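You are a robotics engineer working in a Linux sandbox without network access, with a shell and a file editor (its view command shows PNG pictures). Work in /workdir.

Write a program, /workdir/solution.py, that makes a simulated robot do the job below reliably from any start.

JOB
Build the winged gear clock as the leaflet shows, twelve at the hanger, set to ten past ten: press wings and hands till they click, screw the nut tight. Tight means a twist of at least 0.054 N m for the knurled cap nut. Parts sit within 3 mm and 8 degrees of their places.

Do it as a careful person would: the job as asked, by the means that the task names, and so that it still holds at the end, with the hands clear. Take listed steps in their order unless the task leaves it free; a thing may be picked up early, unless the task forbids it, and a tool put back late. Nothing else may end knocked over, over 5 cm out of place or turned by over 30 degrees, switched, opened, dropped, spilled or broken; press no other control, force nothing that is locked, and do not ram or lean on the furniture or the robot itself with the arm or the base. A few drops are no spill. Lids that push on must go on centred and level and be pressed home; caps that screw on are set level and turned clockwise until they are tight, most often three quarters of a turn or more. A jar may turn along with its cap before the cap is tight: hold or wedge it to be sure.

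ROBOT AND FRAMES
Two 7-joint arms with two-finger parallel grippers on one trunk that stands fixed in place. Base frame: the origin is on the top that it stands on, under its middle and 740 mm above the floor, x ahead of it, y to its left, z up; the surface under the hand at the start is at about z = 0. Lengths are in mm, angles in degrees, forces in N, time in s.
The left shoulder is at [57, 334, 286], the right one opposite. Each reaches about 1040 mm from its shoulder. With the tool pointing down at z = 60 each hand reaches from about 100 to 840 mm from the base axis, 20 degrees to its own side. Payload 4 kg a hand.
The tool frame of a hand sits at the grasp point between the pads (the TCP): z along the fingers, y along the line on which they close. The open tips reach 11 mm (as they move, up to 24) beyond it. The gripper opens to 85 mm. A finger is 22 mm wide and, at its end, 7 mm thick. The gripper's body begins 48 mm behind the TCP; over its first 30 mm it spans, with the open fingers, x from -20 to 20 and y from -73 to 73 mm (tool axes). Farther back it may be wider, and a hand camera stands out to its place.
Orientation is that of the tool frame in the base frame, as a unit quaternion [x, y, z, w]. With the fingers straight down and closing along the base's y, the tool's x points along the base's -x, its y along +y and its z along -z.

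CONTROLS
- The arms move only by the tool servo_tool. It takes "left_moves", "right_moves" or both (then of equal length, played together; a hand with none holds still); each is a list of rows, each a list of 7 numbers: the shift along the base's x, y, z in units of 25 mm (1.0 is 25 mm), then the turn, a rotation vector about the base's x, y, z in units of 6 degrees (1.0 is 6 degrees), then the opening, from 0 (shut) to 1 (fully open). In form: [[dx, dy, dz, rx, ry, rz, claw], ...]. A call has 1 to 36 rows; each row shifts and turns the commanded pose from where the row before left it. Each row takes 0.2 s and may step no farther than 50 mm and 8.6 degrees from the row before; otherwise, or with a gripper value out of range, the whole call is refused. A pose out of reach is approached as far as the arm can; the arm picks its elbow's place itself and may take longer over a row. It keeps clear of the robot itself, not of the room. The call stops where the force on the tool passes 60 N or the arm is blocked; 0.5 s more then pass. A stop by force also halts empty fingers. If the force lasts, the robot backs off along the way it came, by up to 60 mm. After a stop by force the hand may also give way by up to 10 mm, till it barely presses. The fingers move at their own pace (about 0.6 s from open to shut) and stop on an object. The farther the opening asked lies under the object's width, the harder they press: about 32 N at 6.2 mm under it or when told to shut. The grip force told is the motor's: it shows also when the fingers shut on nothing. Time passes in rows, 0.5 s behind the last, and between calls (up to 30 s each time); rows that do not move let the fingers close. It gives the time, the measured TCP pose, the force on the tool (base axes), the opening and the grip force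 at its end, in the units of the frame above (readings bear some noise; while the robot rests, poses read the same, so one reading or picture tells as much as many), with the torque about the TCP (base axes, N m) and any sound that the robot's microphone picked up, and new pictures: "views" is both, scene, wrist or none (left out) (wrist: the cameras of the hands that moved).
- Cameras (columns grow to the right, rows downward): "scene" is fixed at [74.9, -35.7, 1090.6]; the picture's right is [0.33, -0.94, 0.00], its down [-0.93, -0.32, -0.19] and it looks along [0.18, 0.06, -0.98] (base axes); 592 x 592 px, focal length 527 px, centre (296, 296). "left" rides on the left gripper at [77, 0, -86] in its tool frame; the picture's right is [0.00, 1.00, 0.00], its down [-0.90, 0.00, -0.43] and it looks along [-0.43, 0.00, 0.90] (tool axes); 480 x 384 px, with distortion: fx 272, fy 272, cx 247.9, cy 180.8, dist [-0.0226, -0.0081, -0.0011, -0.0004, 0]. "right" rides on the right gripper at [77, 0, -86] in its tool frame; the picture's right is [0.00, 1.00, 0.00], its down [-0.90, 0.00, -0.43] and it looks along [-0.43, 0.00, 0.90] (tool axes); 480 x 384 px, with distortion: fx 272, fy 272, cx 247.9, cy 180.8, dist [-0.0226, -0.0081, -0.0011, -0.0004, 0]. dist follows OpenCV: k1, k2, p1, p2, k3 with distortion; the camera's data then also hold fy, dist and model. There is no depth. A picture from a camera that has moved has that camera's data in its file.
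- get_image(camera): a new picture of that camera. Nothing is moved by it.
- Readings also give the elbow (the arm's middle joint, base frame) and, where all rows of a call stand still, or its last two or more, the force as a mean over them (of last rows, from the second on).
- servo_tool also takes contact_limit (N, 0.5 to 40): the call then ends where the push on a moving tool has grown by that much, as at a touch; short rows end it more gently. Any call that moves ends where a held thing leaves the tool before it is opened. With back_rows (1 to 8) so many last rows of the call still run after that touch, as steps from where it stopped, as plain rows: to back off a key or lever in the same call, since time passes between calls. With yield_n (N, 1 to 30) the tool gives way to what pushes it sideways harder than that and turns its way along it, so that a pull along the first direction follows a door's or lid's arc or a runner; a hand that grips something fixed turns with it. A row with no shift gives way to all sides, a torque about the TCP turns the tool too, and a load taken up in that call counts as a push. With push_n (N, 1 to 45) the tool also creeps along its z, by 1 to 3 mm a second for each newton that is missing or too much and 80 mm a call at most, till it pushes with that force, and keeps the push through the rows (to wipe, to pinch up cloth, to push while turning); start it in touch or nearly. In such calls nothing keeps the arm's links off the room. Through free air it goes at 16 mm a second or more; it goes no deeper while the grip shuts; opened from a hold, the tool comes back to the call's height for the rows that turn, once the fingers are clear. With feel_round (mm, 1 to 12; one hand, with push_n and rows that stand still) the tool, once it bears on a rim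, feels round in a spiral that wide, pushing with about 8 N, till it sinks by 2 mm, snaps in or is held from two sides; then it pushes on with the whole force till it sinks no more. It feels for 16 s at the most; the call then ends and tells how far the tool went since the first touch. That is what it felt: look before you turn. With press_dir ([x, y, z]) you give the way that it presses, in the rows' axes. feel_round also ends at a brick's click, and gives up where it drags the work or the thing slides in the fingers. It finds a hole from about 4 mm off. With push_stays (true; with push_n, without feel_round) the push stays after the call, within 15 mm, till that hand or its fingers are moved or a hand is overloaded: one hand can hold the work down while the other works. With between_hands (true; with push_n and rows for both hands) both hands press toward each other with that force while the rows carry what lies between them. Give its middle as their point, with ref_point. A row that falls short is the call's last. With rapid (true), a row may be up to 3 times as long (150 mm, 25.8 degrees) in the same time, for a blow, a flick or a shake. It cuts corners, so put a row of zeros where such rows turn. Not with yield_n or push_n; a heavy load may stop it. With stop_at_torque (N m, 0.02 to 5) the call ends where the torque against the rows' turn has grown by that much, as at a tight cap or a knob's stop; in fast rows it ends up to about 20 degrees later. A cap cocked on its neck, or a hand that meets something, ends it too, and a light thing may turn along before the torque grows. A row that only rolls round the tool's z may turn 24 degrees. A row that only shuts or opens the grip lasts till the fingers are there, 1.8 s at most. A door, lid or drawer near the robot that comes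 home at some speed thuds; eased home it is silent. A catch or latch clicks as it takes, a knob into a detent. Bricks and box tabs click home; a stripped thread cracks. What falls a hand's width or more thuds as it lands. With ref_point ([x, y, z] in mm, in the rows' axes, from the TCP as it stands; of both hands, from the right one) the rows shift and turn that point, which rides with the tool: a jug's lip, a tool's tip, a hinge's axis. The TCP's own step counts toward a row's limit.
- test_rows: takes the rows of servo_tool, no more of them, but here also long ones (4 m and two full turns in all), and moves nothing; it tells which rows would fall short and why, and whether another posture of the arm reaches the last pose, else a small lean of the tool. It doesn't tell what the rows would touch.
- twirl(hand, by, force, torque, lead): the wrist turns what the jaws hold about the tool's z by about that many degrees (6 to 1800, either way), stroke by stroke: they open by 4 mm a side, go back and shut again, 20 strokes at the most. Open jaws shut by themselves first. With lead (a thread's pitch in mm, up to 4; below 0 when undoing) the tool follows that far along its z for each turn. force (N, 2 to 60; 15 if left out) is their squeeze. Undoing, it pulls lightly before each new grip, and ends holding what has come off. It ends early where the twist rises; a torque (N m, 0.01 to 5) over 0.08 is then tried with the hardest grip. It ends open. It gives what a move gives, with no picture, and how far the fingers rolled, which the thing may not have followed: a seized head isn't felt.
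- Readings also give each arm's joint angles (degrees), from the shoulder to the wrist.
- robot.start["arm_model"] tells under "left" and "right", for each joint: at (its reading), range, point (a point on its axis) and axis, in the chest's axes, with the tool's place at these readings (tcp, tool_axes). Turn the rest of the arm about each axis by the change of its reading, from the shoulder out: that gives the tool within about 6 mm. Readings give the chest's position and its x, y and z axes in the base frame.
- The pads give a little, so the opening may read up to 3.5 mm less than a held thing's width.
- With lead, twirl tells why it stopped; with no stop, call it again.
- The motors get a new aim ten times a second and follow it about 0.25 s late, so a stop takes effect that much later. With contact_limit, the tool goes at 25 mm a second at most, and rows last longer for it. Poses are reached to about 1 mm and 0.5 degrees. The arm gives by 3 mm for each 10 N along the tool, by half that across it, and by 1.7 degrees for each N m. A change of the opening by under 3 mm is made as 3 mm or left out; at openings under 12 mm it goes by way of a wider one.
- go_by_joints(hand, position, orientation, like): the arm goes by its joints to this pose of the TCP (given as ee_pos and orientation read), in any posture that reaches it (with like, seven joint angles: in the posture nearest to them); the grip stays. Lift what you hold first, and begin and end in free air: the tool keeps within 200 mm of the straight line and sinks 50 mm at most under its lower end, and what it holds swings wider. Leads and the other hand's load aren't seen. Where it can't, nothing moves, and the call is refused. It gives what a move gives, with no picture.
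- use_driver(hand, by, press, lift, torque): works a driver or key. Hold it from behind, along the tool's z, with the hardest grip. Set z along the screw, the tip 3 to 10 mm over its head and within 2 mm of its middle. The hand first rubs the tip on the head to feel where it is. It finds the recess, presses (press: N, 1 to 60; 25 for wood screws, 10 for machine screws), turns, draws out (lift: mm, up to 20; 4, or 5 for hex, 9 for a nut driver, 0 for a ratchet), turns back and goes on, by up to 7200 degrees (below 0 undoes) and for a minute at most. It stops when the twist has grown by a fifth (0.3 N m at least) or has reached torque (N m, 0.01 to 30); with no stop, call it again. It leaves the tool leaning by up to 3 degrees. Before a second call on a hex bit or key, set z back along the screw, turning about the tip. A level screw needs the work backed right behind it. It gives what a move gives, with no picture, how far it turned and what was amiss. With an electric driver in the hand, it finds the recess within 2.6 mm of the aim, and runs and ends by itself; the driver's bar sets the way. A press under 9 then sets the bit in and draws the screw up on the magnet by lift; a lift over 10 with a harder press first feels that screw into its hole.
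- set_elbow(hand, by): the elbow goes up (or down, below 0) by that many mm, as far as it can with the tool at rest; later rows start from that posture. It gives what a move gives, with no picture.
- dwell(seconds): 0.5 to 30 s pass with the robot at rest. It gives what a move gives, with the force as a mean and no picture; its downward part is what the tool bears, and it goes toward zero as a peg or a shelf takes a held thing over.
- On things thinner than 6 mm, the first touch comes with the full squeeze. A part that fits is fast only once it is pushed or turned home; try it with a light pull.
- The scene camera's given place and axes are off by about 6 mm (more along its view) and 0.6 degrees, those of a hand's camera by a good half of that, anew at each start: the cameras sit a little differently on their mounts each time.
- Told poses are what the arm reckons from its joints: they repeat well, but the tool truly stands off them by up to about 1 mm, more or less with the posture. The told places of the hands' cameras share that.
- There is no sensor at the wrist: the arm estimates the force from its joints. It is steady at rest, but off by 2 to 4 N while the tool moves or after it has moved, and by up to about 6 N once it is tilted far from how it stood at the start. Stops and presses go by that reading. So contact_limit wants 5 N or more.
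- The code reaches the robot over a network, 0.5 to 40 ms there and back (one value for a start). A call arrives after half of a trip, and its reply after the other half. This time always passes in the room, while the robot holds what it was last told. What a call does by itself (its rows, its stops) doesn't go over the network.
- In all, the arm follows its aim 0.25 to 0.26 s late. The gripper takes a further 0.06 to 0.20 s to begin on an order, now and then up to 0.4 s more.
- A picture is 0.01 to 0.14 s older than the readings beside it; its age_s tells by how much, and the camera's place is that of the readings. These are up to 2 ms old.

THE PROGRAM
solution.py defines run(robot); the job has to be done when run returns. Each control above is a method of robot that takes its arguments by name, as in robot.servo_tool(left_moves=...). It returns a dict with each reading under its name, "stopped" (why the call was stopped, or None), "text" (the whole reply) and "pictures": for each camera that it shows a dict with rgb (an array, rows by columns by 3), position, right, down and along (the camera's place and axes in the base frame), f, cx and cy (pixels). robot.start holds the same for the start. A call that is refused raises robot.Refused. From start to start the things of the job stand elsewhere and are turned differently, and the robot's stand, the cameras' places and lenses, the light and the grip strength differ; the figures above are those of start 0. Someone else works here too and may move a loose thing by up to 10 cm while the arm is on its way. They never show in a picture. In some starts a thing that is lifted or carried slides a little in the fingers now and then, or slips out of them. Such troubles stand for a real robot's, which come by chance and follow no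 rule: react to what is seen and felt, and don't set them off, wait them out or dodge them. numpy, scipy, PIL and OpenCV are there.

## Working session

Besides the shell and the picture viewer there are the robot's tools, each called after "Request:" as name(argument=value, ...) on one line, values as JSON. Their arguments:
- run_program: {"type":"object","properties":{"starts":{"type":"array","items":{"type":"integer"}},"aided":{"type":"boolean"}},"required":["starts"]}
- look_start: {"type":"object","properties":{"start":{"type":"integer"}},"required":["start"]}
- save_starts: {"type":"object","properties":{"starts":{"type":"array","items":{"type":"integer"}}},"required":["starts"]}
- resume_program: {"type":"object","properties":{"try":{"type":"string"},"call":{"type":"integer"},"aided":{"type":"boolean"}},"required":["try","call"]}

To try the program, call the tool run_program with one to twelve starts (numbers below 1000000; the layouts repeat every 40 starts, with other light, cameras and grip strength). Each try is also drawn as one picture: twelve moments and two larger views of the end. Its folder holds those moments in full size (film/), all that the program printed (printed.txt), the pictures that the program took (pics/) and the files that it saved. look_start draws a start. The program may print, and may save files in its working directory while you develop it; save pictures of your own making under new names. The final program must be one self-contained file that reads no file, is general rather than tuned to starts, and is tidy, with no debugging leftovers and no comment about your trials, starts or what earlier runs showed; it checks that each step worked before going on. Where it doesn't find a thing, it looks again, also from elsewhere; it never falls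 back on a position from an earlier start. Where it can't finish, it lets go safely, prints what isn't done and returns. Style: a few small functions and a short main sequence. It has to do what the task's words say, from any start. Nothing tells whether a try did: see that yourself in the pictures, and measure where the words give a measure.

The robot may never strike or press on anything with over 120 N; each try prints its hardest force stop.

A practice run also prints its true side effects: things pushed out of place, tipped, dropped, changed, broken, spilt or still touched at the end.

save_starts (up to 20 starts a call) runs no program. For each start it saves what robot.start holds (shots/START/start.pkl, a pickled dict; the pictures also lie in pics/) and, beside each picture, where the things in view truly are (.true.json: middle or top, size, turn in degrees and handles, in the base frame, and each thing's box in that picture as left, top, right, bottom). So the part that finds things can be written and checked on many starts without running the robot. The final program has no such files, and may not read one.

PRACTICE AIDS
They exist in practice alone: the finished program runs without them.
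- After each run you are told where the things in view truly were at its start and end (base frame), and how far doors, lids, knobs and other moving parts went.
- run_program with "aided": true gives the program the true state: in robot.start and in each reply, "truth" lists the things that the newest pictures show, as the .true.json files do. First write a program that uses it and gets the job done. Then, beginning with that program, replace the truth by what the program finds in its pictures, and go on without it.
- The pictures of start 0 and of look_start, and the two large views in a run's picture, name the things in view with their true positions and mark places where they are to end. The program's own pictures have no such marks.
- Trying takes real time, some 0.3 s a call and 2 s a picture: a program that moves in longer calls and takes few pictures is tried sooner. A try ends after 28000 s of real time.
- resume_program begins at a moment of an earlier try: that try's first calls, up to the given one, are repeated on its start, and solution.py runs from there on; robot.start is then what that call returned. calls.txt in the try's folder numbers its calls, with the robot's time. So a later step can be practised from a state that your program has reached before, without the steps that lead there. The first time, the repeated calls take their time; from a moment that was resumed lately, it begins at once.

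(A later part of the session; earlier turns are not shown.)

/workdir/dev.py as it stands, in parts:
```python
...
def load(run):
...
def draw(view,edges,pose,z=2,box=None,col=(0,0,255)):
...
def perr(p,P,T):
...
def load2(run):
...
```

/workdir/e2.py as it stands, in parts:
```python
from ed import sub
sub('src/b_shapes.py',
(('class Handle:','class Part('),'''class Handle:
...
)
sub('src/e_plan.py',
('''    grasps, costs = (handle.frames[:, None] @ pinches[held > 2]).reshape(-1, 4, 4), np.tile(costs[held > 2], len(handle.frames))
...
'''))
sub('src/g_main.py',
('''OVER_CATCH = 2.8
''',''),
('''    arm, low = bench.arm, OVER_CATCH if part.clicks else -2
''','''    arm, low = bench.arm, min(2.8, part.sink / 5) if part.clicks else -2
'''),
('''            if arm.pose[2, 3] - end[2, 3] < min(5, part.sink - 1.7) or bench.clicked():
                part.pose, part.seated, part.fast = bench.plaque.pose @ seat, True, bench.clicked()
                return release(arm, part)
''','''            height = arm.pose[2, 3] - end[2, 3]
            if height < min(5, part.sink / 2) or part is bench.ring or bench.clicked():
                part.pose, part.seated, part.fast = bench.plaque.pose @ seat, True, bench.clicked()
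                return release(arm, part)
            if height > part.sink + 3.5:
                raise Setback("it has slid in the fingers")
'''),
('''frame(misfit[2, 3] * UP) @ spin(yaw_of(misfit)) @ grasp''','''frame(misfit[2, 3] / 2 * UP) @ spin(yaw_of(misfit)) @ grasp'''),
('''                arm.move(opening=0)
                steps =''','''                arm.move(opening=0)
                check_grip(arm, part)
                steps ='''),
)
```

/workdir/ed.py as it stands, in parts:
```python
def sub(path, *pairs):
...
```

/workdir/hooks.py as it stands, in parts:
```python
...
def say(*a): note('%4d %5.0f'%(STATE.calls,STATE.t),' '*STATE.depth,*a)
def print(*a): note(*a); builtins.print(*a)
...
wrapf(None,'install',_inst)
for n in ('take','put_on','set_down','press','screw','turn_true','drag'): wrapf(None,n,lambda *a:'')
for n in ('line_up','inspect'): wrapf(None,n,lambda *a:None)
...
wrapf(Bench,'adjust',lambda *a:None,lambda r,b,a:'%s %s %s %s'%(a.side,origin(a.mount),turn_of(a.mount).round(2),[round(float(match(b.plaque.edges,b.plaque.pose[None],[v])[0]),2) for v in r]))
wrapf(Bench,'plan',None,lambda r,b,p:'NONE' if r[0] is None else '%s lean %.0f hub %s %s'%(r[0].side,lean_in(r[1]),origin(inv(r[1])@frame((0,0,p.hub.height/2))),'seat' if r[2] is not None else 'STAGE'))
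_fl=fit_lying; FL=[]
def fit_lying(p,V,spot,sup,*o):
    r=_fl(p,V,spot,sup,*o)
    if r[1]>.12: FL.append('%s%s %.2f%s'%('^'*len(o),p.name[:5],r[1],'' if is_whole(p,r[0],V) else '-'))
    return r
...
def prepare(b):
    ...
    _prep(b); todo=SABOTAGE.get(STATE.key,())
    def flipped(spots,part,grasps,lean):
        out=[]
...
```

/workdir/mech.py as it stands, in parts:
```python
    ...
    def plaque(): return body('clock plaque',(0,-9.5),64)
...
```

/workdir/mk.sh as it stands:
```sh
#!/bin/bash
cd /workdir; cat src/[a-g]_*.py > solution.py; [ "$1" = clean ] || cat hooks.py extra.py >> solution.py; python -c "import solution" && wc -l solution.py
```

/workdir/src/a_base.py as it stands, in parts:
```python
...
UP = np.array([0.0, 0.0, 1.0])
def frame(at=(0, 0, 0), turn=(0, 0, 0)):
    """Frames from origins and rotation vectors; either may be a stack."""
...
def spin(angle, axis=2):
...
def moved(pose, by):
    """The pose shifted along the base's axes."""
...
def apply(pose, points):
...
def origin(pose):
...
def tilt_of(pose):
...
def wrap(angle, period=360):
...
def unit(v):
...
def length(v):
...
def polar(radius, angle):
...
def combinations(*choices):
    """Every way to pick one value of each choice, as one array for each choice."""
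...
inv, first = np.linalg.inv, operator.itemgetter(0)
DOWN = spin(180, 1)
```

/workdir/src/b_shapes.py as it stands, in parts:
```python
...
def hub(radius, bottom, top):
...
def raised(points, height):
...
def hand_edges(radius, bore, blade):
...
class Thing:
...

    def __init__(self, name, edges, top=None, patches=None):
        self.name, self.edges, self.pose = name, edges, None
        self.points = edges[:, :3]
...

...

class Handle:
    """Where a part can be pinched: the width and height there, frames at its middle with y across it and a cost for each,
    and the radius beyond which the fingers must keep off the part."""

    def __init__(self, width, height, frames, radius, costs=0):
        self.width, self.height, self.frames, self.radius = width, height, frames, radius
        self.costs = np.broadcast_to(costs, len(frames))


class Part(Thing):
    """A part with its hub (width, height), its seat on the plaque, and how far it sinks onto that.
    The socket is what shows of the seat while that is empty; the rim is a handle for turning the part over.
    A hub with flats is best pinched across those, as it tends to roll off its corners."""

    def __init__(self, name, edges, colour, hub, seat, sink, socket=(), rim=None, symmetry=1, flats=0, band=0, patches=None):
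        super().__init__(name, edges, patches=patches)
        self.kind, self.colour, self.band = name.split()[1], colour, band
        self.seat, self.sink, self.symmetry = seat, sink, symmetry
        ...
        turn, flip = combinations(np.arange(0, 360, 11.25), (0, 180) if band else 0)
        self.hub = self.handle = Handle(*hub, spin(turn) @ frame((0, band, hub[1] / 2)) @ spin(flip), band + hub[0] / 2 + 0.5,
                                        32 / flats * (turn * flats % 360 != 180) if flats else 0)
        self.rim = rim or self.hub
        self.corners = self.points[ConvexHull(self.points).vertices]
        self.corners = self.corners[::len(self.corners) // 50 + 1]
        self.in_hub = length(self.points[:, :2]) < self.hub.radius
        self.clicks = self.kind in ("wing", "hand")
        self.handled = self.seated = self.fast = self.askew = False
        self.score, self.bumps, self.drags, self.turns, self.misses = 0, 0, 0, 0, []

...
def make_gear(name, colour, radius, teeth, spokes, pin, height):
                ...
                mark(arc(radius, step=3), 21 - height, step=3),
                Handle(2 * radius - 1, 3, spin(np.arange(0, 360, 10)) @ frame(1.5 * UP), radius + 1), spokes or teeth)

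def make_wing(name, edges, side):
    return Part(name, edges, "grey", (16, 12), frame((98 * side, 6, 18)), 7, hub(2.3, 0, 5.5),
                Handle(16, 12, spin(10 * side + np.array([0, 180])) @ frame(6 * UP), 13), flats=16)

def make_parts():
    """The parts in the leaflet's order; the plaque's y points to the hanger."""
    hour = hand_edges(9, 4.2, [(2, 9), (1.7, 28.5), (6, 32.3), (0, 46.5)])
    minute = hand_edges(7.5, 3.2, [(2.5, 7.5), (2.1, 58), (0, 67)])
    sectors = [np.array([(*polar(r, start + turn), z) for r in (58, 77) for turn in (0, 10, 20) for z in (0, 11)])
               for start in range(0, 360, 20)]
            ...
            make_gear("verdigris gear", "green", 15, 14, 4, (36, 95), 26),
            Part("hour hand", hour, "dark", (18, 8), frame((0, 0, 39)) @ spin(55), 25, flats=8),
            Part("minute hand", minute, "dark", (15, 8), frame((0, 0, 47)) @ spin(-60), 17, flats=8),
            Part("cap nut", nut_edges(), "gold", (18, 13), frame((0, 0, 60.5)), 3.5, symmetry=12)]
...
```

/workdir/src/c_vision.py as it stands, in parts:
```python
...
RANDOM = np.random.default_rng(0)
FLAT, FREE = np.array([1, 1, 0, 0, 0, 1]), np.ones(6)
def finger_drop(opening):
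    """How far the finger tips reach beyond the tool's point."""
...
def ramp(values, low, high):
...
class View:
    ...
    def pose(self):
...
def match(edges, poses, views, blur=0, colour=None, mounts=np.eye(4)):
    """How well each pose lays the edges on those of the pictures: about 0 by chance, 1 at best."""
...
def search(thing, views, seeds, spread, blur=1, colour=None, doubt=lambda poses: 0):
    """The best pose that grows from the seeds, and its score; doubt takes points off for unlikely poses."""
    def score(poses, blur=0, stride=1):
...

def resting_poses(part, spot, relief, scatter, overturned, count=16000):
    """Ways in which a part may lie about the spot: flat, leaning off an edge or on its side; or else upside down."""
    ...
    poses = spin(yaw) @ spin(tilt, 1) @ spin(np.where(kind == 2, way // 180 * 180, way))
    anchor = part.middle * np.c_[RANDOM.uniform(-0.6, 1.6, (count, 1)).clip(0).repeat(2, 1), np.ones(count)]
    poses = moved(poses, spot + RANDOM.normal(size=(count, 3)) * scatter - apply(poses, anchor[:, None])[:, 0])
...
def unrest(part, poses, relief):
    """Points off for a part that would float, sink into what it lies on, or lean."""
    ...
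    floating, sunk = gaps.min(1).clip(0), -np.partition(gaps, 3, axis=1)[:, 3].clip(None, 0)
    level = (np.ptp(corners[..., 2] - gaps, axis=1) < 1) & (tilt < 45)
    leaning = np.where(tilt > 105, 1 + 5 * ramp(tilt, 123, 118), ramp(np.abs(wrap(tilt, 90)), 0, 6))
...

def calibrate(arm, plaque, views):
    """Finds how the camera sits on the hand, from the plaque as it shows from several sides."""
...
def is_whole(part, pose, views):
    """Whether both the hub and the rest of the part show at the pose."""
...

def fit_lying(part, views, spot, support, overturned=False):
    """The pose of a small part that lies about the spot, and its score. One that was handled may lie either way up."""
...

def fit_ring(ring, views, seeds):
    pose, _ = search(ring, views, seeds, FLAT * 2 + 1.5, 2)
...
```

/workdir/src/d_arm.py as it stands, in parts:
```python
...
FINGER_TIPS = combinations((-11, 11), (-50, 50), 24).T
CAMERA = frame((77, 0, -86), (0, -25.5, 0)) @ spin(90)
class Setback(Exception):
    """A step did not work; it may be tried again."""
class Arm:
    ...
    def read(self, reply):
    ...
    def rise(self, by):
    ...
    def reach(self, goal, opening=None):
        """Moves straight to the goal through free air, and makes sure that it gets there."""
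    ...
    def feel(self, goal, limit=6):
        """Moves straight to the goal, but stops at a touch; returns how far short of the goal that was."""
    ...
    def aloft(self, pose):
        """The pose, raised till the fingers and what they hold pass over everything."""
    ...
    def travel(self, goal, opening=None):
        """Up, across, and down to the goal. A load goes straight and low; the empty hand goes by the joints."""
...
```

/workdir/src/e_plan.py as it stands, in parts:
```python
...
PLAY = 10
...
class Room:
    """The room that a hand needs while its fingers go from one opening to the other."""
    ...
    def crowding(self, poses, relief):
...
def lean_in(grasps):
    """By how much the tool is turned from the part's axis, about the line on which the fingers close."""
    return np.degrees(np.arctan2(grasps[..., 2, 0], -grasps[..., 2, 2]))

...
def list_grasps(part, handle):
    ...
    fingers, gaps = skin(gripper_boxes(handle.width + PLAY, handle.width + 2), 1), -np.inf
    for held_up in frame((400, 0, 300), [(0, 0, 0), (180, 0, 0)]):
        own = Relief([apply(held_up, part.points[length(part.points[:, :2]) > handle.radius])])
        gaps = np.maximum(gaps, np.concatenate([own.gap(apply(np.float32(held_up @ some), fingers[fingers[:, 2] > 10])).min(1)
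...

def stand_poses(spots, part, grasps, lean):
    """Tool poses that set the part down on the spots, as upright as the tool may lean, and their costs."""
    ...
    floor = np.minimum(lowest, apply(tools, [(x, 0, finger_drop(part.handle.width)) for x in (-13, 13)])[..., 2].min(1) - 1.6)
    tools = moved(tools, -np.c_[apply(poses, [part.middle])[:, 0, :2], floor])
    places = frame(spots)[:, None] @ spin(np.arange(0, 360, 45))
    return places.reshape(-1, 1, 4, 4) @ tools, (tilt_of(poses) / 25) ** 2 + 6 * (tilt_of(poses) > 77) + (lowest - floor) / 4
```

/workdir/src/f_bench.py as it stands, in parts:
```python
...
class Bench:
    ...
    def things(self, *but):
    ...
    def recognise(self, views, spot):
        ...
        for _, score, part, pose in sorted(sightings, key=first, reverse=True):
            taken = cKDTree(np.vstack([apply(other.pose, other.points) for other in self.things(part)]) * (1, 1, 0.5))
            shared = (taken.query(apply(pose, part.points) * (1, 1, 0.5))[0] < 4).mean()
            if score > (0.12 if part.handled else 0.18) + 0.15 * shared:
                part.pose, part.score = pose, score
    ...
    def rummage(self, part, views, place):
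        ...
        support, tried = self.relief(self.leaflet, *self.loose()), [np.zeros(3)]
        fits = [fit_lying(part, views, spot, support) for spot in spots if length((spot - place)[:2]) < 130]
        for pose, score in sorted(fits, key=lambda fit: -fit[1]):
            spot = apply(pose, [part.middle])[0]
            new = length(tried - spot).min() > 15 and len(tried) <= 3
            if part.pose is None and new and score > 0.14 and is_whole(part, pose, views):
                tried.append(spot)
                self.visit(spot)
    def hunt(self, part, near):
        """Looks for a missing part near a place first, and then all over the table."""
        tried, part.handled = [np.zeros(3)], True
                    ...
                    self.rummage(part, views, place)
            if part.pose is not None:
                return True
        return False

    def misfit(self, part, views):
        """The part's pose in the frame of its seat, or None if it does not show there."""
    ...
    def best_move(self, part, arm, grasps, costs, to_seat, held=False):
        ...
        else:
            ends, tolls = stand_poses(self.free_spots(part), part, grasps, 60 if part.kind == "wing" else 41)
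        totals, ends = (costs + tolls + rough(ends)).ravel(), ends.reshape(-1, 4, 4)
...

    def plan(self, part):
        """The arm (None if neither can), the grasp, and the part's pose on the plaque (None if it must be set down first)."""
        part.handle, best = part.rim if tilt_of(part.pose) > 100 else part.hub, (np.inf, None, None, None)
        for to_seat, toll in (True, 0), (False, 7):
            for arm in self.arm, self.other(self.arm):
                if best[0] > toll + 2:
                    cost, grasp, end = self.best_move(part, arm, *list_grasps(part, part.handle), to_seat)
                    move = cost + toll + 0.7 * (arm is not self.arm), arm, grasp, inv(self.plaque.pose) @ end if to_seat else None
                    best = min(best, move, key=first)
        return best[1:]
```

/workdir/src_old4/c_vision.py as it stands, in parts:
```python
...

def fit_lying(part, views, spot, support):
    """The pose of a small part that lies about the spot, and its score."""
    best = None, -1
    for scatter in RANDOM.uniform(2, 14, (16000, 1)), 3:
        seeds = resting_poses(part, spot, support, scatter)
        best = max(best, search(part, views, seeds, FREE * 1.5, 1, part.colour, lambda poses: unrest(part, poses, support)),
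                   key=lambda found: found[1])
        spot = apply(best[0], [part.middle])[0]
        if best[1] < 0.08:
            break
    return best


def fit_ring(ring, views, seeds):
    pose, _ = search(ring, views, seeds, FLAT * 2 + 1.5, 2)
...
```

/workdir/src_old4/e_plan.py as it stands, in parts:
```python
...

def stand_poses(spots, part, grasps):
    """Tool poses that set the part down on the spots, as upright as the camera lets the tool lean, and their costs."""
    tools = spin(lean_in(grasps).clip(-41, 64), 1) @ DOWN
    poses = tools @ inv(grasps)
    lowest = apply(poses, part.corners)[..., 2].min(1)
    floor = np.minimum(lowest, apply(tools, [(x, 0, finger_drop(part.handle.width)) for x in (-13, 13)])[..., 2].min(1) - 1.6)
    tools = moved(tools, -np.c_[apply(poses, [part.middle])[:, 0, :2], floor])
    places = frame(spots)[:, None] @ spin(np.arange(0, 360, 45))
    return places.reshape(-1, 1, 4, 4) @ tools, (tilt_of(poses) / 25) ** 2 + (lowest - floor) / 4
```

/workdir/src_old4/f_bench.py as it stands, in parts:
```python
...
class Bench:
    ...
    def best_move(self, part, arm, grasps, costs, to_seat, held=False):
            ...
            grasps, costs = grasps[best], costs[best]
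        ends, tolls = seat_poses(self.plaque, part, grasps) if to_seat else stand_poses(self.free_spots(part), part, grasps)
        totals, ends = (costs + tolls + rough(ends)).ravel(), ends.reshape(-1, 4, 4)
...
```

View /workdir/v/a.png

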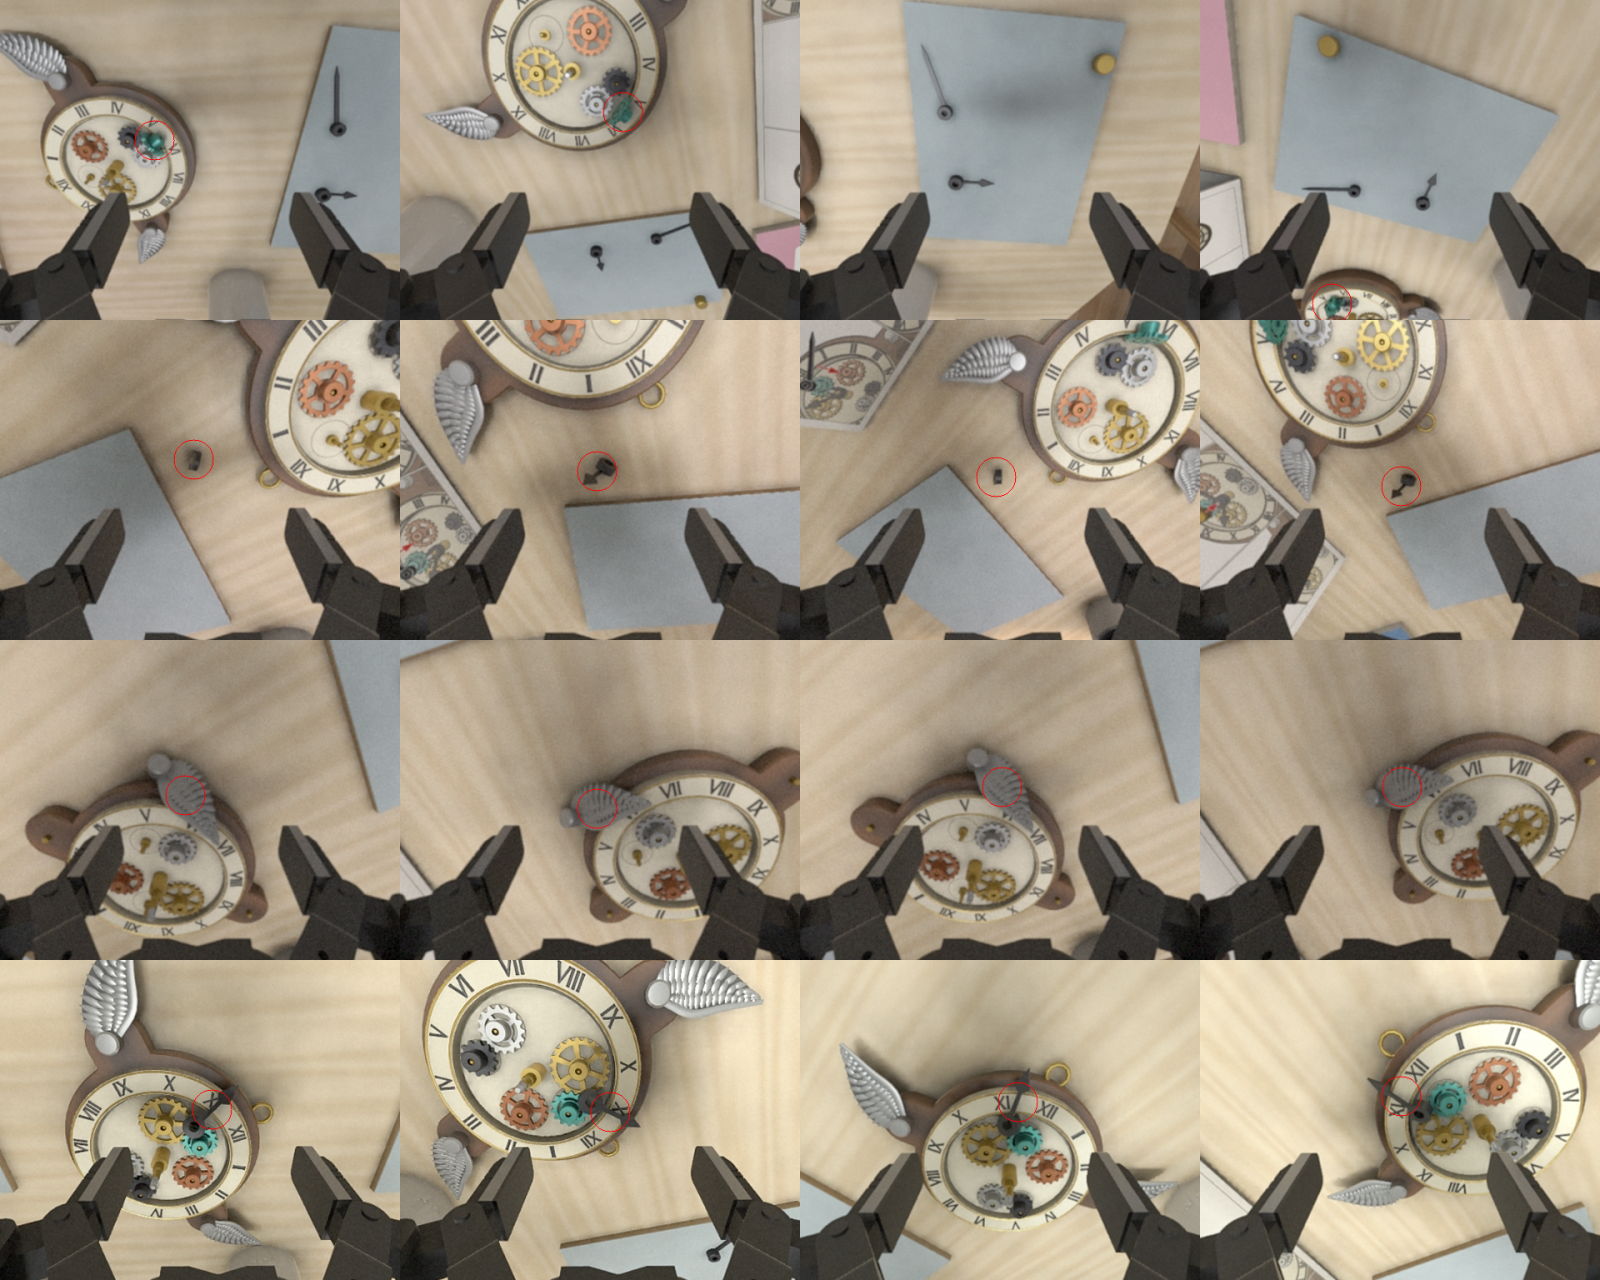

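```bash
cd /workdir; cp -r src src_old8; cat ed.py; cat > e3.py <<'E'
from ed import sub
sub('src/b_shapes.py',
 (('class Handle:','class Part(Thing):'),'''class Handle:
    """Where a part can be pinched: the width and length there, frames at its middle with y across it and a cost for each,
    and the radii between which the fingers must keep off the part. A thin one is pinched with the tips on the ground."""

    def __init__(self, width, height, frames, keep_off, costs=0, thin=False):
        self.width, self.height, self.frames, self.keep_off, self.thin = width, height, frames, keep_off, thin
        self.costs = np.broadcast_to(costs, len(frames))


class Part(Thing):'''),
 ('the rim is a handle for turning the part over.','the spare handle serves where the hub can\'t be had.'),
 ('socket=(), rim=None,','socket=(), spare=None,'),
 ('''        self.hub = self.handle = Handle(*hub, spin(turn) @ frame((0, band, hub[1] / 2)) @ spin(flip), band + hub[0] / 2 + 0.5,
                                        32 / flats * (turn * flats % 360 != 180) if flats else 0)
        self.rim = rim or self.hub
''','''        self.hub = self.handle = Handle(*hub, spin(turn) @ frame((0, band, hub[1] / 2)) @ spin(flip),
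                                        (band + hub[0] / 2 + 0.5, np.inf), flats and 32 / flats * (turn * flats % 360 != 180))
        self.handles = [self.hub, spare] if spare else [self.hub]
'''),
 ('< self.hub.radius','< self.hub.keep_off[0]'),
 ('self.score, self.bumps, self.drags, self.turns, self.misses','self.score, self.bumps, self.flips, self.turns, self.misses'),
 ('@ frame(1.5 * UP), radius + 1), spokes or teeth)','@ frame(1.5 * UP), (0, 0)), spokes or teeth)'),
 ('@ frame(6 * UP), 13), flats=16)','''@ frame(6 * UP), (13, np.inf)), flats=16)


def make_hand(name, radius, bore, blade, seat, sink):
    along, roll, flip = combinations(np.arange(22, blade[-1][1] - 12, 10), range(0, 360, 90), (90, -90))
    pinches = frame(np.c_[0 * along, along, 0 * along + 0.9]) @ spin(roll, 1) @ spin(flip, 0) @ frame((2.4, 0, 0))
    return Part(name, hand_edges(radius, bore, blade), "dark", (2 * radius, 8), seat, sink, flats=8,
                spare=Handle(2 * max(blade)[0], 10, pinches, (0, radius + 0.5), thin=True))'''),
 ('''    hour = hand_edges(9, 4.2, [(2, 9), (1.7, 28.5), (6, 32.3), (0, 46.5)])
    minute = hand_edges(7.5, 3.2, [(2.5, 7.5), (2.1, 58), (0, 67)])
''',''),
 ('''Part("hour hand", hour, "dark", (18, 8), frame((0, 0, 39)) @ spin(55), 25, flats=8),''','''make_hand("hour hand", 9, 4.2, [(2, 9), (1.7, 28.5), (6, 32.3), (0, 46.5)], frame((0, 0, 39)) @ spin(55), 25),'''),
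 ('''Part("minute hand", minute, "dark", (15, 8), frame((0, 0, 47)) @ spin(-60), 17, flats=8),''','''make_hand("minute hand", 7.5, 3.2, [(2.5, 7.5), (2.1, 58), (0, 67)], frame((0, 0, 47)) @ spin(-60), 17),'''),
 ('''    def __init__(self, name, edges, top=None, patches=None):
        self.name, self.edges, self.pose = name, edges, None''','''    def __init__(self, name, edges, top=None, patches=None, colour=None):
        self.name, self.edges, self.colour, self.pose = name, edges, colour, None'''),
 ('''        super().__init__(name, edges, patches=patches)
        self.kind, self.colour, self.band = name.split()[1], colour, band''','''        super().__init__(name, edges, None, patches, colour)
        self.kind, self.band = name.split()[1], band'''),
)
sub('src/c_vision.py',
 (('def resting_poses(','    anchor = part.middle'),'''def resting_poses(part, spot, relief, scatter, tilts, count=16000):
    """Ways in which a part may lie about the spot, at a tilt in that range; often just flat, on its side or upside down."""
    tilt, (yaw, way) = RANDOM.uniform(*tilts, count).clip(0, 180), RANDOM.uniform(0, 360, (2, count))
    on_side = np.abs(tilt - 90) < 12
    poses = spin(yaw) @ spin(np.where(on_side, 90, tilt), 1) @ spin(np.where(on_side, way // 90 * 90, way))
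    anchor = part.middle'''),
 (('    level = (np.ptp(','def calibrate('),'''    level, leaning = np.ptp(corners[..., 2] - gaps, axis=1) < 1, ramp(np.abs(wrap(tilt, 90)), 0, 6)
    return (0.06 * ramp(floating, 1, 8) + 0.12 * ramp(sunk, 1, 7) + 0.02 * np.maximum(leaning, tilt > 105)
            + np.where(tilt > 45, 0.1 * ramp(tilt, 123, 118), 0.04) * level * leaning)


def calibrate('''),
 (('def fit_lying(','def fit_ring('),'''def fit_lying(part, views, spot, support):
    """The pose of a small part that lies about the spot, and its score. One that was handled may lie any way up."""
    def fit(seeds):
        return search(part, views, seeds, FREE * 1.5, 1, part.colour, lambda poses: unrest(part, poses, support))

    fits = [fit(part.pose[None])] if part.handled and part.pose is not None else []
    for tilts in [(-55, 40), (40, 120), (120, 190)][:3 if part.handled else 1]:
        fits.append(fit(resting_poses(part, spot, support, RANDOM.uniform(2, 14, (16000, 1)), tilts)))
        if fits[-1][1] > 0.08:
            fits.append(fit(resting_poses(part, apply(fits[-1][0], [part.middle])[0], support, 3, tilts)))
    return max(fits, key=lambda fit: fit[1])


def fit_ring('''),
)
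sub('src/e_plan.py',
 ('-grasps[..., 2, 2]))','1e-6 - grasps[..., 2, 2]))'),
 ('''    for held_up in frame(''','''    radii, (inner, outer) = length(part.points[:, :2]), handle.keep_off
    for held_up in frame('''),
 ('part.points[length(part.points[:, :2]) > handle.radius]','part.points[(radii > inner) & (radii < outer)]'),
 (('def stand_poses(','    tools = moved(tools, -np.c_'),'''def stand_poses(spots, part, grasps):
    """Tool poses that set the part down on the spots, as upright as the tool may lean, and their costs.
    If the part has toppled back before, the tool leans farther, though its camera then keeps it a little off the ground."""
    more = 8.5 * (part.flips % 3)
    tools = spin(lean_in(grasps).clip(-60 if part.kind == "wing" else -41 - more, 64), 1) @ DOWN
    poses, drop = tools @ inv(grasps), finger_drop(part.handle.width)
    lowest = apply(poses, part.corners)[..., 2].min(1)
    floor = np.minimum(lowest, apply(tools, [(-13, 0, drop), (13, 0, drop), (112, 0, -62)])[..., 2].min(1) - 1.6)
    tools = moved(tools, -np.c_'''),
 ('''    return places.reshape(-1, 1, 4, 4) @ tools, (tilt_of(poses) / 25) ** 2 + 6 * (tilt_of(poses) > 77) + (lowest - floor) / 4''',
  '''    costs = (tilt_of(poses) / 25) ** 2 + (6 + more) * (tilt_of(poses) > 77 - more) + (lowest - floor) / 4
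    return places.reshape(-1, 1, 4, 4) @ tools, costs'''),
)
sub('src/f_bench.py',
 ('stand_poses(self.free_spots(part), part, grasps, 60 if part.kind == "wing" else 41)','stand_poses(self.free_spots(part), part, grasps)'),
 (('    def plan(self, part):',None),'''    def plan(self, part):
        """The arm (None if neither can), the grasp, and the part's pose on the plaque (None if it must be set down first)."""
        best, overturned = (np.inf, None, None, None), tilt_of(part.pose) > 100 and part.kind != "hand"
        for part.handle in reversed(part.handles) if overturned else part.handles:
            for (to_seat, toll), arm in itertools.product(((True, 0), (False, 7)), (self.arm, self.other(self.arm))):
                if best[0] > toll + 2:
                    cost, grasp, end = self.best_move(part, arm, *list_grasps(part, part.handle), to_seat)
                    move = cost + toll + 0.7 * (arm is not self.arm), arm, grasp, inv(self.plaque.pose) @ end if to_seat else None
                    best = min(best, move, key=first)
            if best[1]:
                break
        return best[1:]
'''),
 ('''            taken = cKDTree(np.vstack([apply(other.pose, other.points) for other in self.things(part)]) * (1, 1, 0.5))''',
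  '''            alike = [other for other in self.things(part) if other.colour in (None, "grey", "dark", part.colour)]
            taken = cKDTree(np.vstack([apply(other.pose, other.points) for other in alike]) * (1, 1, 0.5))'''),
)
E
python - <<'E'
print(open('/workdir/ed.py').read())
E
```

```text
def sub(path, *pairs):
    s=open(path).read()
    for a,b in pairs:
        if isinstance(a,tuple):
            i=s.index(a[0]); j=s.index(a[1],i+1) if a[1] else len(s); s=s[:i]+b+s[j:]
        else:
            assert s.count(a)==1,(path,a,s.count(a)); s=s.replace(a,b)
    open(path,'w').write(s)
def sub(path, *pairs):
    s=open(path).read()
    for a,b in pairs:
        if isinstance(a,tuple):
            i=s.index(a[0]); j=s.index(a[1],i+1) if a[1] else len(s); s=s[:i]+b+s[j:]
        else:
            assert s.count(a)==1,(path,a,s.count(a)); s=s.replace(a,b)
    open(path,'w').write(s)
```

```bash
cd /workdir; python - <<'E'
s=open('e3.py').read()
for a,b in (("\n\n\nclass Part(Thing):'''","\n\n\n'''"),("\n    anchor = part.middle'''","\n'''"),("\n\n\ndef calibrate('''","\n\n\n'''"),("\n\n\ndef fit_ring('''","\n\n\n'''"),("\n    tools = moved(tools, -np.c_'''","\n'''")):
    assert s.count(a)==1,a; s=s.replace(a,b)
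s+='''
sub('src/g_main.py',
 (('def check_grip(','def release('),\'\'\'def is_held(arm, part):
    return arm.width > (0.4 if part.handle.thin else 5)


def check_grip(arm, part):
    spare = part.handle.width - 0.5 - arm.width
    if not is_held(arm, part) or spare < -3 or spare > 3 and not part.handle.thin:
        raise Setback("it is not in the fingers")


def nudge(bench, part):
    """Pushes a part that is hard to take with the shut finger tips: onto its foot if it is on its side, else toward open ground."""
    points, away = apply(part.pose, part.points), part.place - bench.plaque.place
    top = points[points[:, 2] > points[:, 2].max() - 1].mean(0)
    if 50 < tilt_of(part.pose) < 110:
        away = -part.pose[:3, 2]
    elif length(away) > 150:
        away = bench.free_spots(part)[0] - part.place
    way, turn, behind, depth = combinations(range(0, 360, 15), range(0, 360, 90), (14, 20, 27, 35), (2, 4, 6))
    ways, room, others = raised(polar(1, way), 0), Room(0, 0), bench.relief(part)
    poses = frame(top - behind[:, None] * ways + np.outer(finger_drop(0) - depth, UP)) @ spin(way + turn) @ DOWN
    costs = 4 * length(ways - unit(away * (1, 1, 0))) + np.abs(depth - 4) + behind / 10 + RANDOM.uniform(0, 2, len(poses))
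    for beyond in -8, 4, 16:
        costs += room.crowding(moved(poses, (behind + beyond)[:, None] * ways), others).clip(0, 50 if beyond < 0 else 5)
    arm, pose = bench.best_pose(poses, costs, room)
    way = unit((top - origin(pose)) * (1, 1, 0))
    arm.travel(moved(pose, 25 * UP), 0)
    if arm.feel(pose) > 0:
        arm.rise(2)
    part.handled, part.pose = True, moved(part.pose, 12 * way)
    arm.feel(moved(arm.aim, ((top - origin(pose)) @ way + 12) * way))
    arm.move(moved(arm.aim, -3 * way), moved(arm.aim, 30 * UP - 3 * way))


def take(bench, part):
    """Shuts the fingers on the part; returns the grasp, and the seat if the grasp suits one."""
    place, views = part.place, bench.examine(part, bench.plan(part)[0])
    if part.pose is None:
        bench.hunt(part, place)
        raise Setback("it lay elsewhere")
    arm, grasp, seat = bench.plan(part)
    if arm is None:
        nudge(bench, part)
        raise Setback("there was no way to take it")
    across = (part.pose @ grasp)[:3, 1]
    back = unit(UP - across[2] * across)
    bench.use(arm).travel(moved(part.pose @ grasp, 50 * back), part.handle.width + PLAY)
    view = arm.view()
    if not part.handled and match(part.edges, part.pose[None], [view], 1, part.colour)[0] < 0.1:
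        raise Setback("it has been moved")
    part.pose, _ = search(part, views + [view], part.pose[None], 0.6 * FLAT + (0, 0, 0.6, 0, 0, 0), 0, part.colour)
    arm.reach(moved(part.pose @ grasp, 35 * back))
    part.handled, deeper = True, 2.5 * part.handle.thin
    short = arm.feel(moved(part.pose @ grasp, -deeper * back), 8)
    if short > 2.5 + deeper:
        part.bumps += 1
        if part.bumps % 2 == 0:
            nudge(bench, part)
        raise Setback("the fingers met something")
    arm.move(moved(arm.aim, (short > 0) * back), opening=0)
    if not is_held(arm, part) and not part.handle.thin:
        part.misses.append(part.place)
    check_grip(arm, part)
    arm.load = np.vstack([FINGER_TIPS, apply(inv(grasp), part.corners)])
    return grasp, seat


\'\'\'),
 (\'\'\'    part.pose = spot if cost < np.inf else came_from
\'\'\',\'\'\'    part.pose = spot if cost < np.inf else came_from
    part.flips += tilt_of(part.pose) > 50
\'\'\'),
 ("{setback if arm.width > 5 else","{setback if is_held(arm, part) else"),
 ("    if arm.width > 5:\\n        return set_down","    if is_held(arm, part):\\n        return set_down"),
)
'''
open('e3.py','w').write(s)
E
python e3.py && sed -i "s/'turn_true','drag')/'turn_true','nudge')/; s/def flipped(spots,part,grasps,lean)/def flipped(spots,part,grasps)/" hooks.py && python - <<'E'
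from ed import sub
sub('/workdir/hooks.py',("def fit_lying(p,V,spot,sup,*o):\n    r=_fl(p,V,spot,sup,*o)\n    if r[1]>.12: FL.append('%s%s %.2f%s'%('^'*len(o),p.name[:5]","def fit_lying(p,V,spot,sup):\n    r=_fl(p,V,spot,sup)\n    if r[1]>.12: FL.append('%s%s %.2f%s'%('^'*int(tilt_of(r[0])//60),p.name[:5]"),
("'seat' if r[2] is not None else 'STAGE'","'seat' if r[2] is not None else 'STAGE'+' SPARE'*(p.handle is not p.hub)"))
E
: > extra.py; ./mk.sh
```

```text
1594 solution.py
```

```bash
cd /workdir; ls shots | head -50 | tr '\n' ' '; cat > t57.py <<'E'
from dev import *
exec(compile(open('/workdir/src/g_main.py').read(),'g','exec'))
START=pickle.load(open('shots/0/start.pkl','rb'))
def bench_at(l):
    b=Bench(types.SimpleNamespace(start=START)); P=l['poses']
    b.plaque.pose,b.leaflet.pose=P['plaque'],P['leaflet']
    bs=[t for n,t in l['T'].items() if 'board' in n or 'mat' in n]
    for t,o in zip(bs,b.boards): o.pose=frame([*t['centre'][:2],0])@spin(t['yaw']+(90 if t['size'][0]>t['size'][1] else 0))
    for p in b.parts: p.pose=P.get(p.name); p.seated=p.name in l['seated']
    for a in b.arms: a.aim=a.pose=a.park
    return b
if __name__=='__main__':
  for run,name,sets in (('022_start711','minute hand',[(245,246),(253,254),(255,256,257,258)]),('022_start708','minute hand',[(215,216),(229,230)]),('022_start701','minute hand',[(191,192),(193,194,195,196)]),
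    ('022_start690','verdigris gear',[(132,133)]),('022_start690','hour hand',[(312,313,314,315)]),('022_start681','left wing',[(91,92),(97,98,99,100)]),('022_start695','hour hand',[(310,311),(312,313,314,315),(317,318,319,320)]),('022_start459','cap nut',[])):
    L=load2(run)
    for ns in sets:
        l=L[ns[-1]]; b=bench_at(l); p=next(p for p in b.parts if p.name==name); t=l['T'][name]; p.pose=None; p.handled=True
        V=[L[n]['view'] for n in ns]; t0=time.time(); b.recognise(V,np.array(t['centre'])+(3,-3,0)); t1=time.time()
        if p.pose is None:
            pose,sc=fit_lying(p,V,np.array(t['centre']),b.relief(b.leaflet,*b.loose())); print(run,name,ns,'NOT FOUND %.2f'%sc,is_whole(p,pose,V),perr(p,pose,l['T'])); continue
        a,g,s=b.plan(p)
        print(run,name,ns,'%.2f'%p.score,perr(p,p.pose,l['T']),'tilt %.0f'%tilt_of(p.pose),'| plan',a and (a.side,p.handle is p.hub,origin(g).round(),'lean %.0f'%lean_in(g),'tool %.0f'%tilt_of(p.pose@g@DOWN)),'%.1f %.1f s'%(t1-t0,time.time()-t1),flush=True)
E
timeout 550 python t57.py
```

```text
0 1 10 11 12 13 14 15 16 17 18 19 2 20 21 22 23 24 25 26 27 28 29 3 30 31 32 33 34 35 36 37 38 39 4 5 6 7 8 9 022_start711 minute hand (245, 246) 0.21 (array([0.7 , 1.02, 2.79]), np.float64(-1.0771652014454958), np.float64(0.0)) tilt 107 | plan ('left', False, array([-26.,  57.,   1.]), 'lean -0', 'tool 19') 2.3 3.7 s
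022_start711 minute hand (253, 254) 0.21 (array([1.19, 0.87, 3.94]), np.float64(-6.266069277104762), np.float64(0.0)) tilt 102 | plan ('left', False, array([-24.,  54.,   1.]), 'lean -0', 'tool 22') 2.0 4.3 s
022_start711 minute hand (255, 256, 257, 258) 0.17 (array([1.05, 0.87, 2.65]), np.float64(7.888148666078507), np.float64(0.0)) tilt 116 | plan None 3.5 2.8 s
022_start708 minute hand (215, 216) 0.19 (array([ 1.61, -1.31,  0.45]), np.float64(-0.04710505068013049), np.float64(-0.0)) tilt 90 | plan ('left', False, array([-24.,  50.,   1.]), 'lean -0', 'tool 5') 2.2 2.7 s
022_start708 minute hand (229, 230) 0.20 (array([ 0.83, -0.42,  1.18]), np.float64(0.18078067613723192), np.float64(-0.0)) tilt 90 | plan ('left', False, array([-22.,  55.,   1.]), 'lean -0', 'tool 6') 2.0 2.5 s
022_start701 minute hand (191, 192) 0.35 (array([-1.79, -0.56, -0.51]), np.float64(0.5238814516323143), np.float64(-0.1541508456995757)) tilt 1 | plan None 2.0 2.9 s
022_start701 minute hand (193, 194, 195, 196) 0.35 (array([-1.83, -0.36,  0.18]), np.float64(0.4899508387631749), np.float64(-0.42796422646512156)) tilt 0 | plan None 3.7 2.9 s
022_start690 verdigris gear (132, 133) NOT FOUND 0.13 False (array([-1.26, -0.83, -1.39]), np.float64(-54.24192170582508), np.float64(0.0))
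022_start690 hour hand (312, 313, 314, 315) NOT FOUND 0.15 False (array([  7.02,  -8.96, -16.35]), np.float64(-0.0010541932925889341), np.float64(-0.0))
022_start681 left wing (91, 92) 0.22 (array([0.23, 0.36, 0.52]), np.float64(-1.7804540783251497), np.float64(1.833139628378376)) tilt 43 | plan ('left', True, array([-3.,  5., 29.]), 'lean -0', 'tool 43') 4.8 0.9 s
022_start681 left wing (97, 98, 99, 100) 0.18 (array([0.4 , 0.62, 0.21]), np.float64(-0.2524789173922244), np.float64(1.1118662530813879)) tilt 45 | plan ('right', True, array([-2.,  8., 29.]), 'lean -0', 'tool 45') 7.8 0.9 s
022_start695 hour hand (310, 311) 0.27 (array([0.75, 0.42, 1.56]), np.float64(-151.96497496371043), np.float64(0.0)) tilt 14 | plan None 2.5 7.5 s
022_start695 hour hand (312, 313, 314, 315) 0.26 (array([0.61, 0.43, 1.62]), np.float64(-147.19249266600303), np.float64(0.0)) tilt 19 | plan ('left', True, array([ 2., -0., 29.]), 'lean -24', 'tool 8') 4.3 4.0 s
022_start695 hour hand (317, 318, 319, 320) 0.29 (array([ 0.49, -0.03,  0.52]), np.float64(-2.4559271559072045), np.float64(0.0)) tilt 146 | plan ('right', False, array([  0.,  41., -21.]), 'lean -125', 'tool 65') 4.0 1.9 s
```

```bash
cd /workdir; python - <<'E'
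from ed import sub
sub('src/c_vision.py',('''    poses = spin(yaw) @ spin(np.where(on_side, 90, tilt), 1) @ spin(np.where(on_side, way // 90 * 90, way))
''','''    way = np.where(on_side & (tilt > 85), way // 180 * 180, way)
    poses = spin(yaw) @ spin(np.where(on_side, 90, tilt), 1) @ spin(way)
'''))
E
cat > t58.py <<'E'
from t57 import *
L=load2('022_start690'); ims=[]
for name,lo,hi in (('verdigris gear',132,400),('hour hand',312,320)):
    c=np.array(L[lo]['T'][name]['centre']); good=[]
    for n in range(lo,min(hi,len(L))):
        l=L[n]; C=l['pose']@CAMERA; d=apply(inv(C),[c])[0]
        if d[2]<215 and length(d[:2])<0.5*d[2] and d[1]<0.15*d[2]: good.append(n)
    print(good); ns=good[:4]; l=L[ns[-1]]; b=bench_at(l); p=next(p for p in b.parts if p.name==name); p.pose=None; p.handled=True; p.seated=False
    V=[L[n]['view'] for n in ns]
    for k in range(3):
        pose,sc=fit_lying(p,V,c,b.relief(b.leaflet,*b.loose())); print(name,ns,'%.2f'%sc,is_whole(p,pose,V),perr(p,pose,l['T']),pose[:3,1])
    ims+=[draw(v,p.edges,pose,z=4,box=45) for v in V]
sheet(ims,4,'v/a.png')
E
timeout 550 python t58.py
```

```text
[133, 140, 170, 191, 192, 193, 223, 224, 243, 246, 276, 277, 306, 308, 309, 325, 374, 379, 382, 383]
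verdigris gear [133, 140, 170, 191] 0.15 True (array([-0.09, -1.25,  1.39]), np.float64(0.1342492966964528), np.float64(0.0)) [-0.75 -0.59 -0.31]
verdigris gear [133, 140, 170, 191] 0.15 True (array([-0.12, -1.28,  1.34]), np.float64(0.12608195345336526), np.float64(0.0)) [-0.75 -0.59 -0.31]
verdigris gear [133, 140, 170, 191] 0.15 True (array([-0.24, -1.4 ,  0.85]), np.float64(-0.091843782800197), np.float64(0.0)) [-0.76 -0.63  0.12]
[312, 313, 314, 315, 318, 319]
hour hand [312, 313, 314, 315] 0.23 True (array([-1.43, -0.4 ,  0.75]), np.float64(-0.00346562252890692), np.float64(-0.0)) [ 0.25 -0.26  0.93]
hour hand [312, 313, 314, 315] 0.23 True (array([-1.36, -0.47,  0.86]), np.float64(0.0010951477020313405), np.float64(-0.0)) [ 0.25 -0.26  0.93]
hour hand [312, 313, 314, 315] 0.23 True (array([-1.39, -0.4 ,  0.82]), np.float64(5.831658648958182e-05), np.float64(-0.0)) [ 0.25 -0.26  0.93]
```

View /workdir/v/a.png

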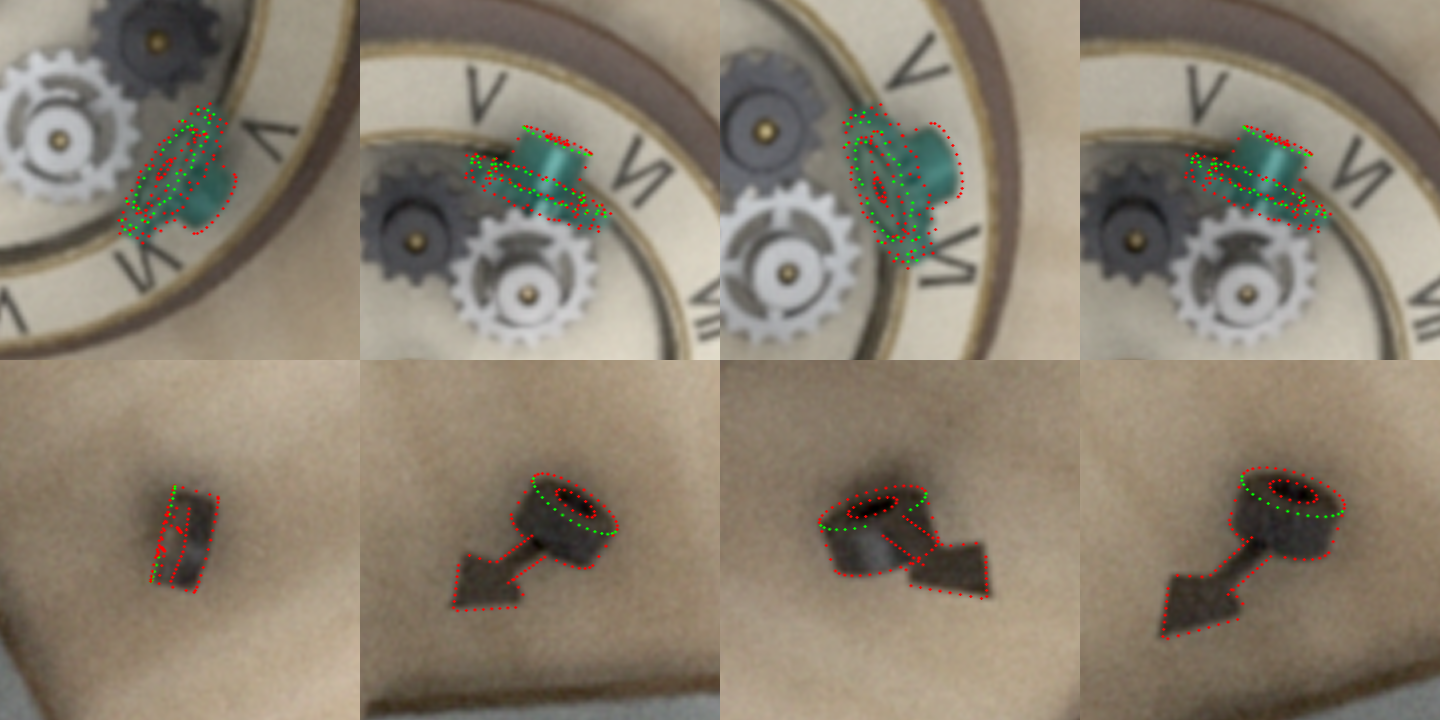

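```bash
cd /workdir; cat sab.py; python - <<'E'
from ed import sub
sub('src/f_bench.py',
('0.15 * shared:','0.15 * shared / (1 + part.hunts):'),
('''        fits = [fit_lying(part, views, spot, support) for spot in spots if length((spot - place)[:2]) < 130]
        for pose, score in sorted(fits, key=lambda fit: -fit[1]):
            spot = apply(pose, [part.middle])[0]
            new = length(tried - spot).min() > 15 and len(tried) <= 3
            if part.pose is None and new and score > 0.14 and is_whole(part, pose, views):
''','''        fits = [fit_lying(part, views, spot, support) for spot in spots if length((spot - place)[:2]) < 130]
        sightings = [(score + 0.04 * is_whole(part, pose, views), apply(pose, [part.middle])[0]) for pose, score in fits]
        for score, spot in sorted(sightings, key=first, reverse=True):
            if part.pose is None and score > 0.11 + 0.06 / (1 + part.hunts) and length(tried - spot).min() > 15 and len(tried) < 4:
'''),
('''            if part.pose is not None:
                return True
        return False
''','''            if part.pose is not None:
                return True
        part.hunts += 1
        return False
'''),
('"""Looks for a missing part near a place first, and then all over the table."""','"""Looks for a missing part near a place first, and then all over the table. After a vain hunt, fainter signs will do."""'),
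)
sub('src/b_shapes.py',('self.score, self.bumps, self.flips, self.turns, self.misses = 0, 0, 0, 0, []','self.score = self.bumps = self.flips = self.turns = self.hunts = 0\n        self.misses = []'))
E
cat > drop2.py <<'E'
_put=put_on; DONE={}; _install=install
SABOTAGE=type('S',(),{'get':lambda s,k,d:[(6,),(6,4),(7,),(6,5)][k%4]})()
def put_on(b,p,g,seat):
    n=DONE.get(p.name,0); R=np.random.default_rng([STATE.key,b.parts.index(p),n])
    if n<{'hand':3,'nut':1}.get(p.kind,0) or n==0 and p.kind=='gear' and R.random()<0.25:
        DONE[p.name]=n+1; A=b.arm; end=b.plaque.pose@seat@g
        at=origin(b.plaque.pose)+np.r_[polar(80*R.random()**.5,R.uniform(0,360)),0]; d=np.r_[polar(1,R.uniform(0,360)),0]
        end=A.aloft(moved(end,(at-origin(end))*(1,1,0)-60*d)); A.travel(end)
        A.move(moved(end,20*d),moved(end,50*d),moved(end,85*d),opening=p.handle.width+8); A.move(opening=0); say('DROPPED',p.name)
        STATE.tries=0; p.misses=[]; p.hunts=0
        raise Setback('dropped')
    return _put(b,p,g,seat)
def install(b,p):
    if p.kind=='wing' and not p.handled: return True
    t=STATE.t; r=_install(b,p); say('RESULT',p.name,r,'%.0f s'%(STATE.t-t),'dropped %d'%DONE.get(p.name,0))
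    if not r: print('FAILED',p.name,DONE.get(p.name,0))
    return True
TRIES=22
_print=print
def print(*a): (_print if a[0].startswith(('FAILED','Not','The','drift')) else note)(*a)
E
cp drop2.py extra.py; ./mk.sh; timeout 500 python t57.py 2>&1 | cut -c1-60,150-260
```

```text
import pickle,sys
d={}
for a in sys.argv[1:]:
    s,l=a.split(':'); d[int(abs(pickle.load(open(f'shots/{s}/start.pkl','rb'))['pictures']['scene']['position'][0])*10)]=[int(x) for x in l.split(',')]
print('SABOTAGE=%r'%d)
1616 solution.py
022_start711 minute hand (245, 246) 0.18 (array([0.98, 1.3 , array([-25.,  57.,   1.]), 'lean -0', 'tool 14') 1.9 3.4 s
022_start711 minute hand (253, 254) 0.22 (array([0.89, 0.62, array([-26.,  53.,   1.]), 'lean -0', 'tool 24') 1.8 2.8 s
022_start711 minute hand (255, 256, 257, 258) 0.17 (array([1.0 2.2 s
022_start708 minute hand (215, 216) 0.19 (array([ 1.69, -1.0lse, array([-23.,  50.,   1.]), 'lean -0', 'tool 7') 1.8 2.3 s
022_start708 minute hand (229, 230) 0.20 (array([ 0.8 , -0.4lse, array([-22.,  55.,   1.]), 'lean -0', 'tool 6') 1.9 2.3 s
022_start701 minute hand (191, 192) 0.35 (array([-1.79, -0.5n None 2.0 2.7 s
022_start701 minute hand (193, 194, 195, 196) 0.35 (array([-ilt 0 | plan None 3.4 2.4 s
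022_start690 verdigris gear (132, 133) NOT FOUND 0.13 False 
022_start690 hour hand (312, 313, 314, 315) NOT FOUND 0.15 F0))
022_start681 left wing (91, 92) 0.22 (array([0.24, 0.35, 0.5ft', True, array([-3.,  5., 29.]), 'lean -0', 'tool 43') 4.8 0.9 s
022_start681 left wing (97, 98, 99, 100) 0.18 (array([0.41, plan ('right', True, array([-2.,  8., 29.]), 'lean -0', 'tool 45') 7.9 0.9 s
022_start695 hour hand (310, 311) 0.27 (array([0.75, 0.42, 1
022_start695 hour hand (312, 313, 314, 315) 0.26 (array([0.5, True, array([ 2., -0., 29.]), 'lean -24', 'tool 9') 4.6 4.3 s
022_start695 hour hand (317, 318, 319, 320) 0.29 (array([ 0.ight', False, array([  0.,  41., -21.]), 'lean -125', 'tool 65') 4.2 2.1 s
```

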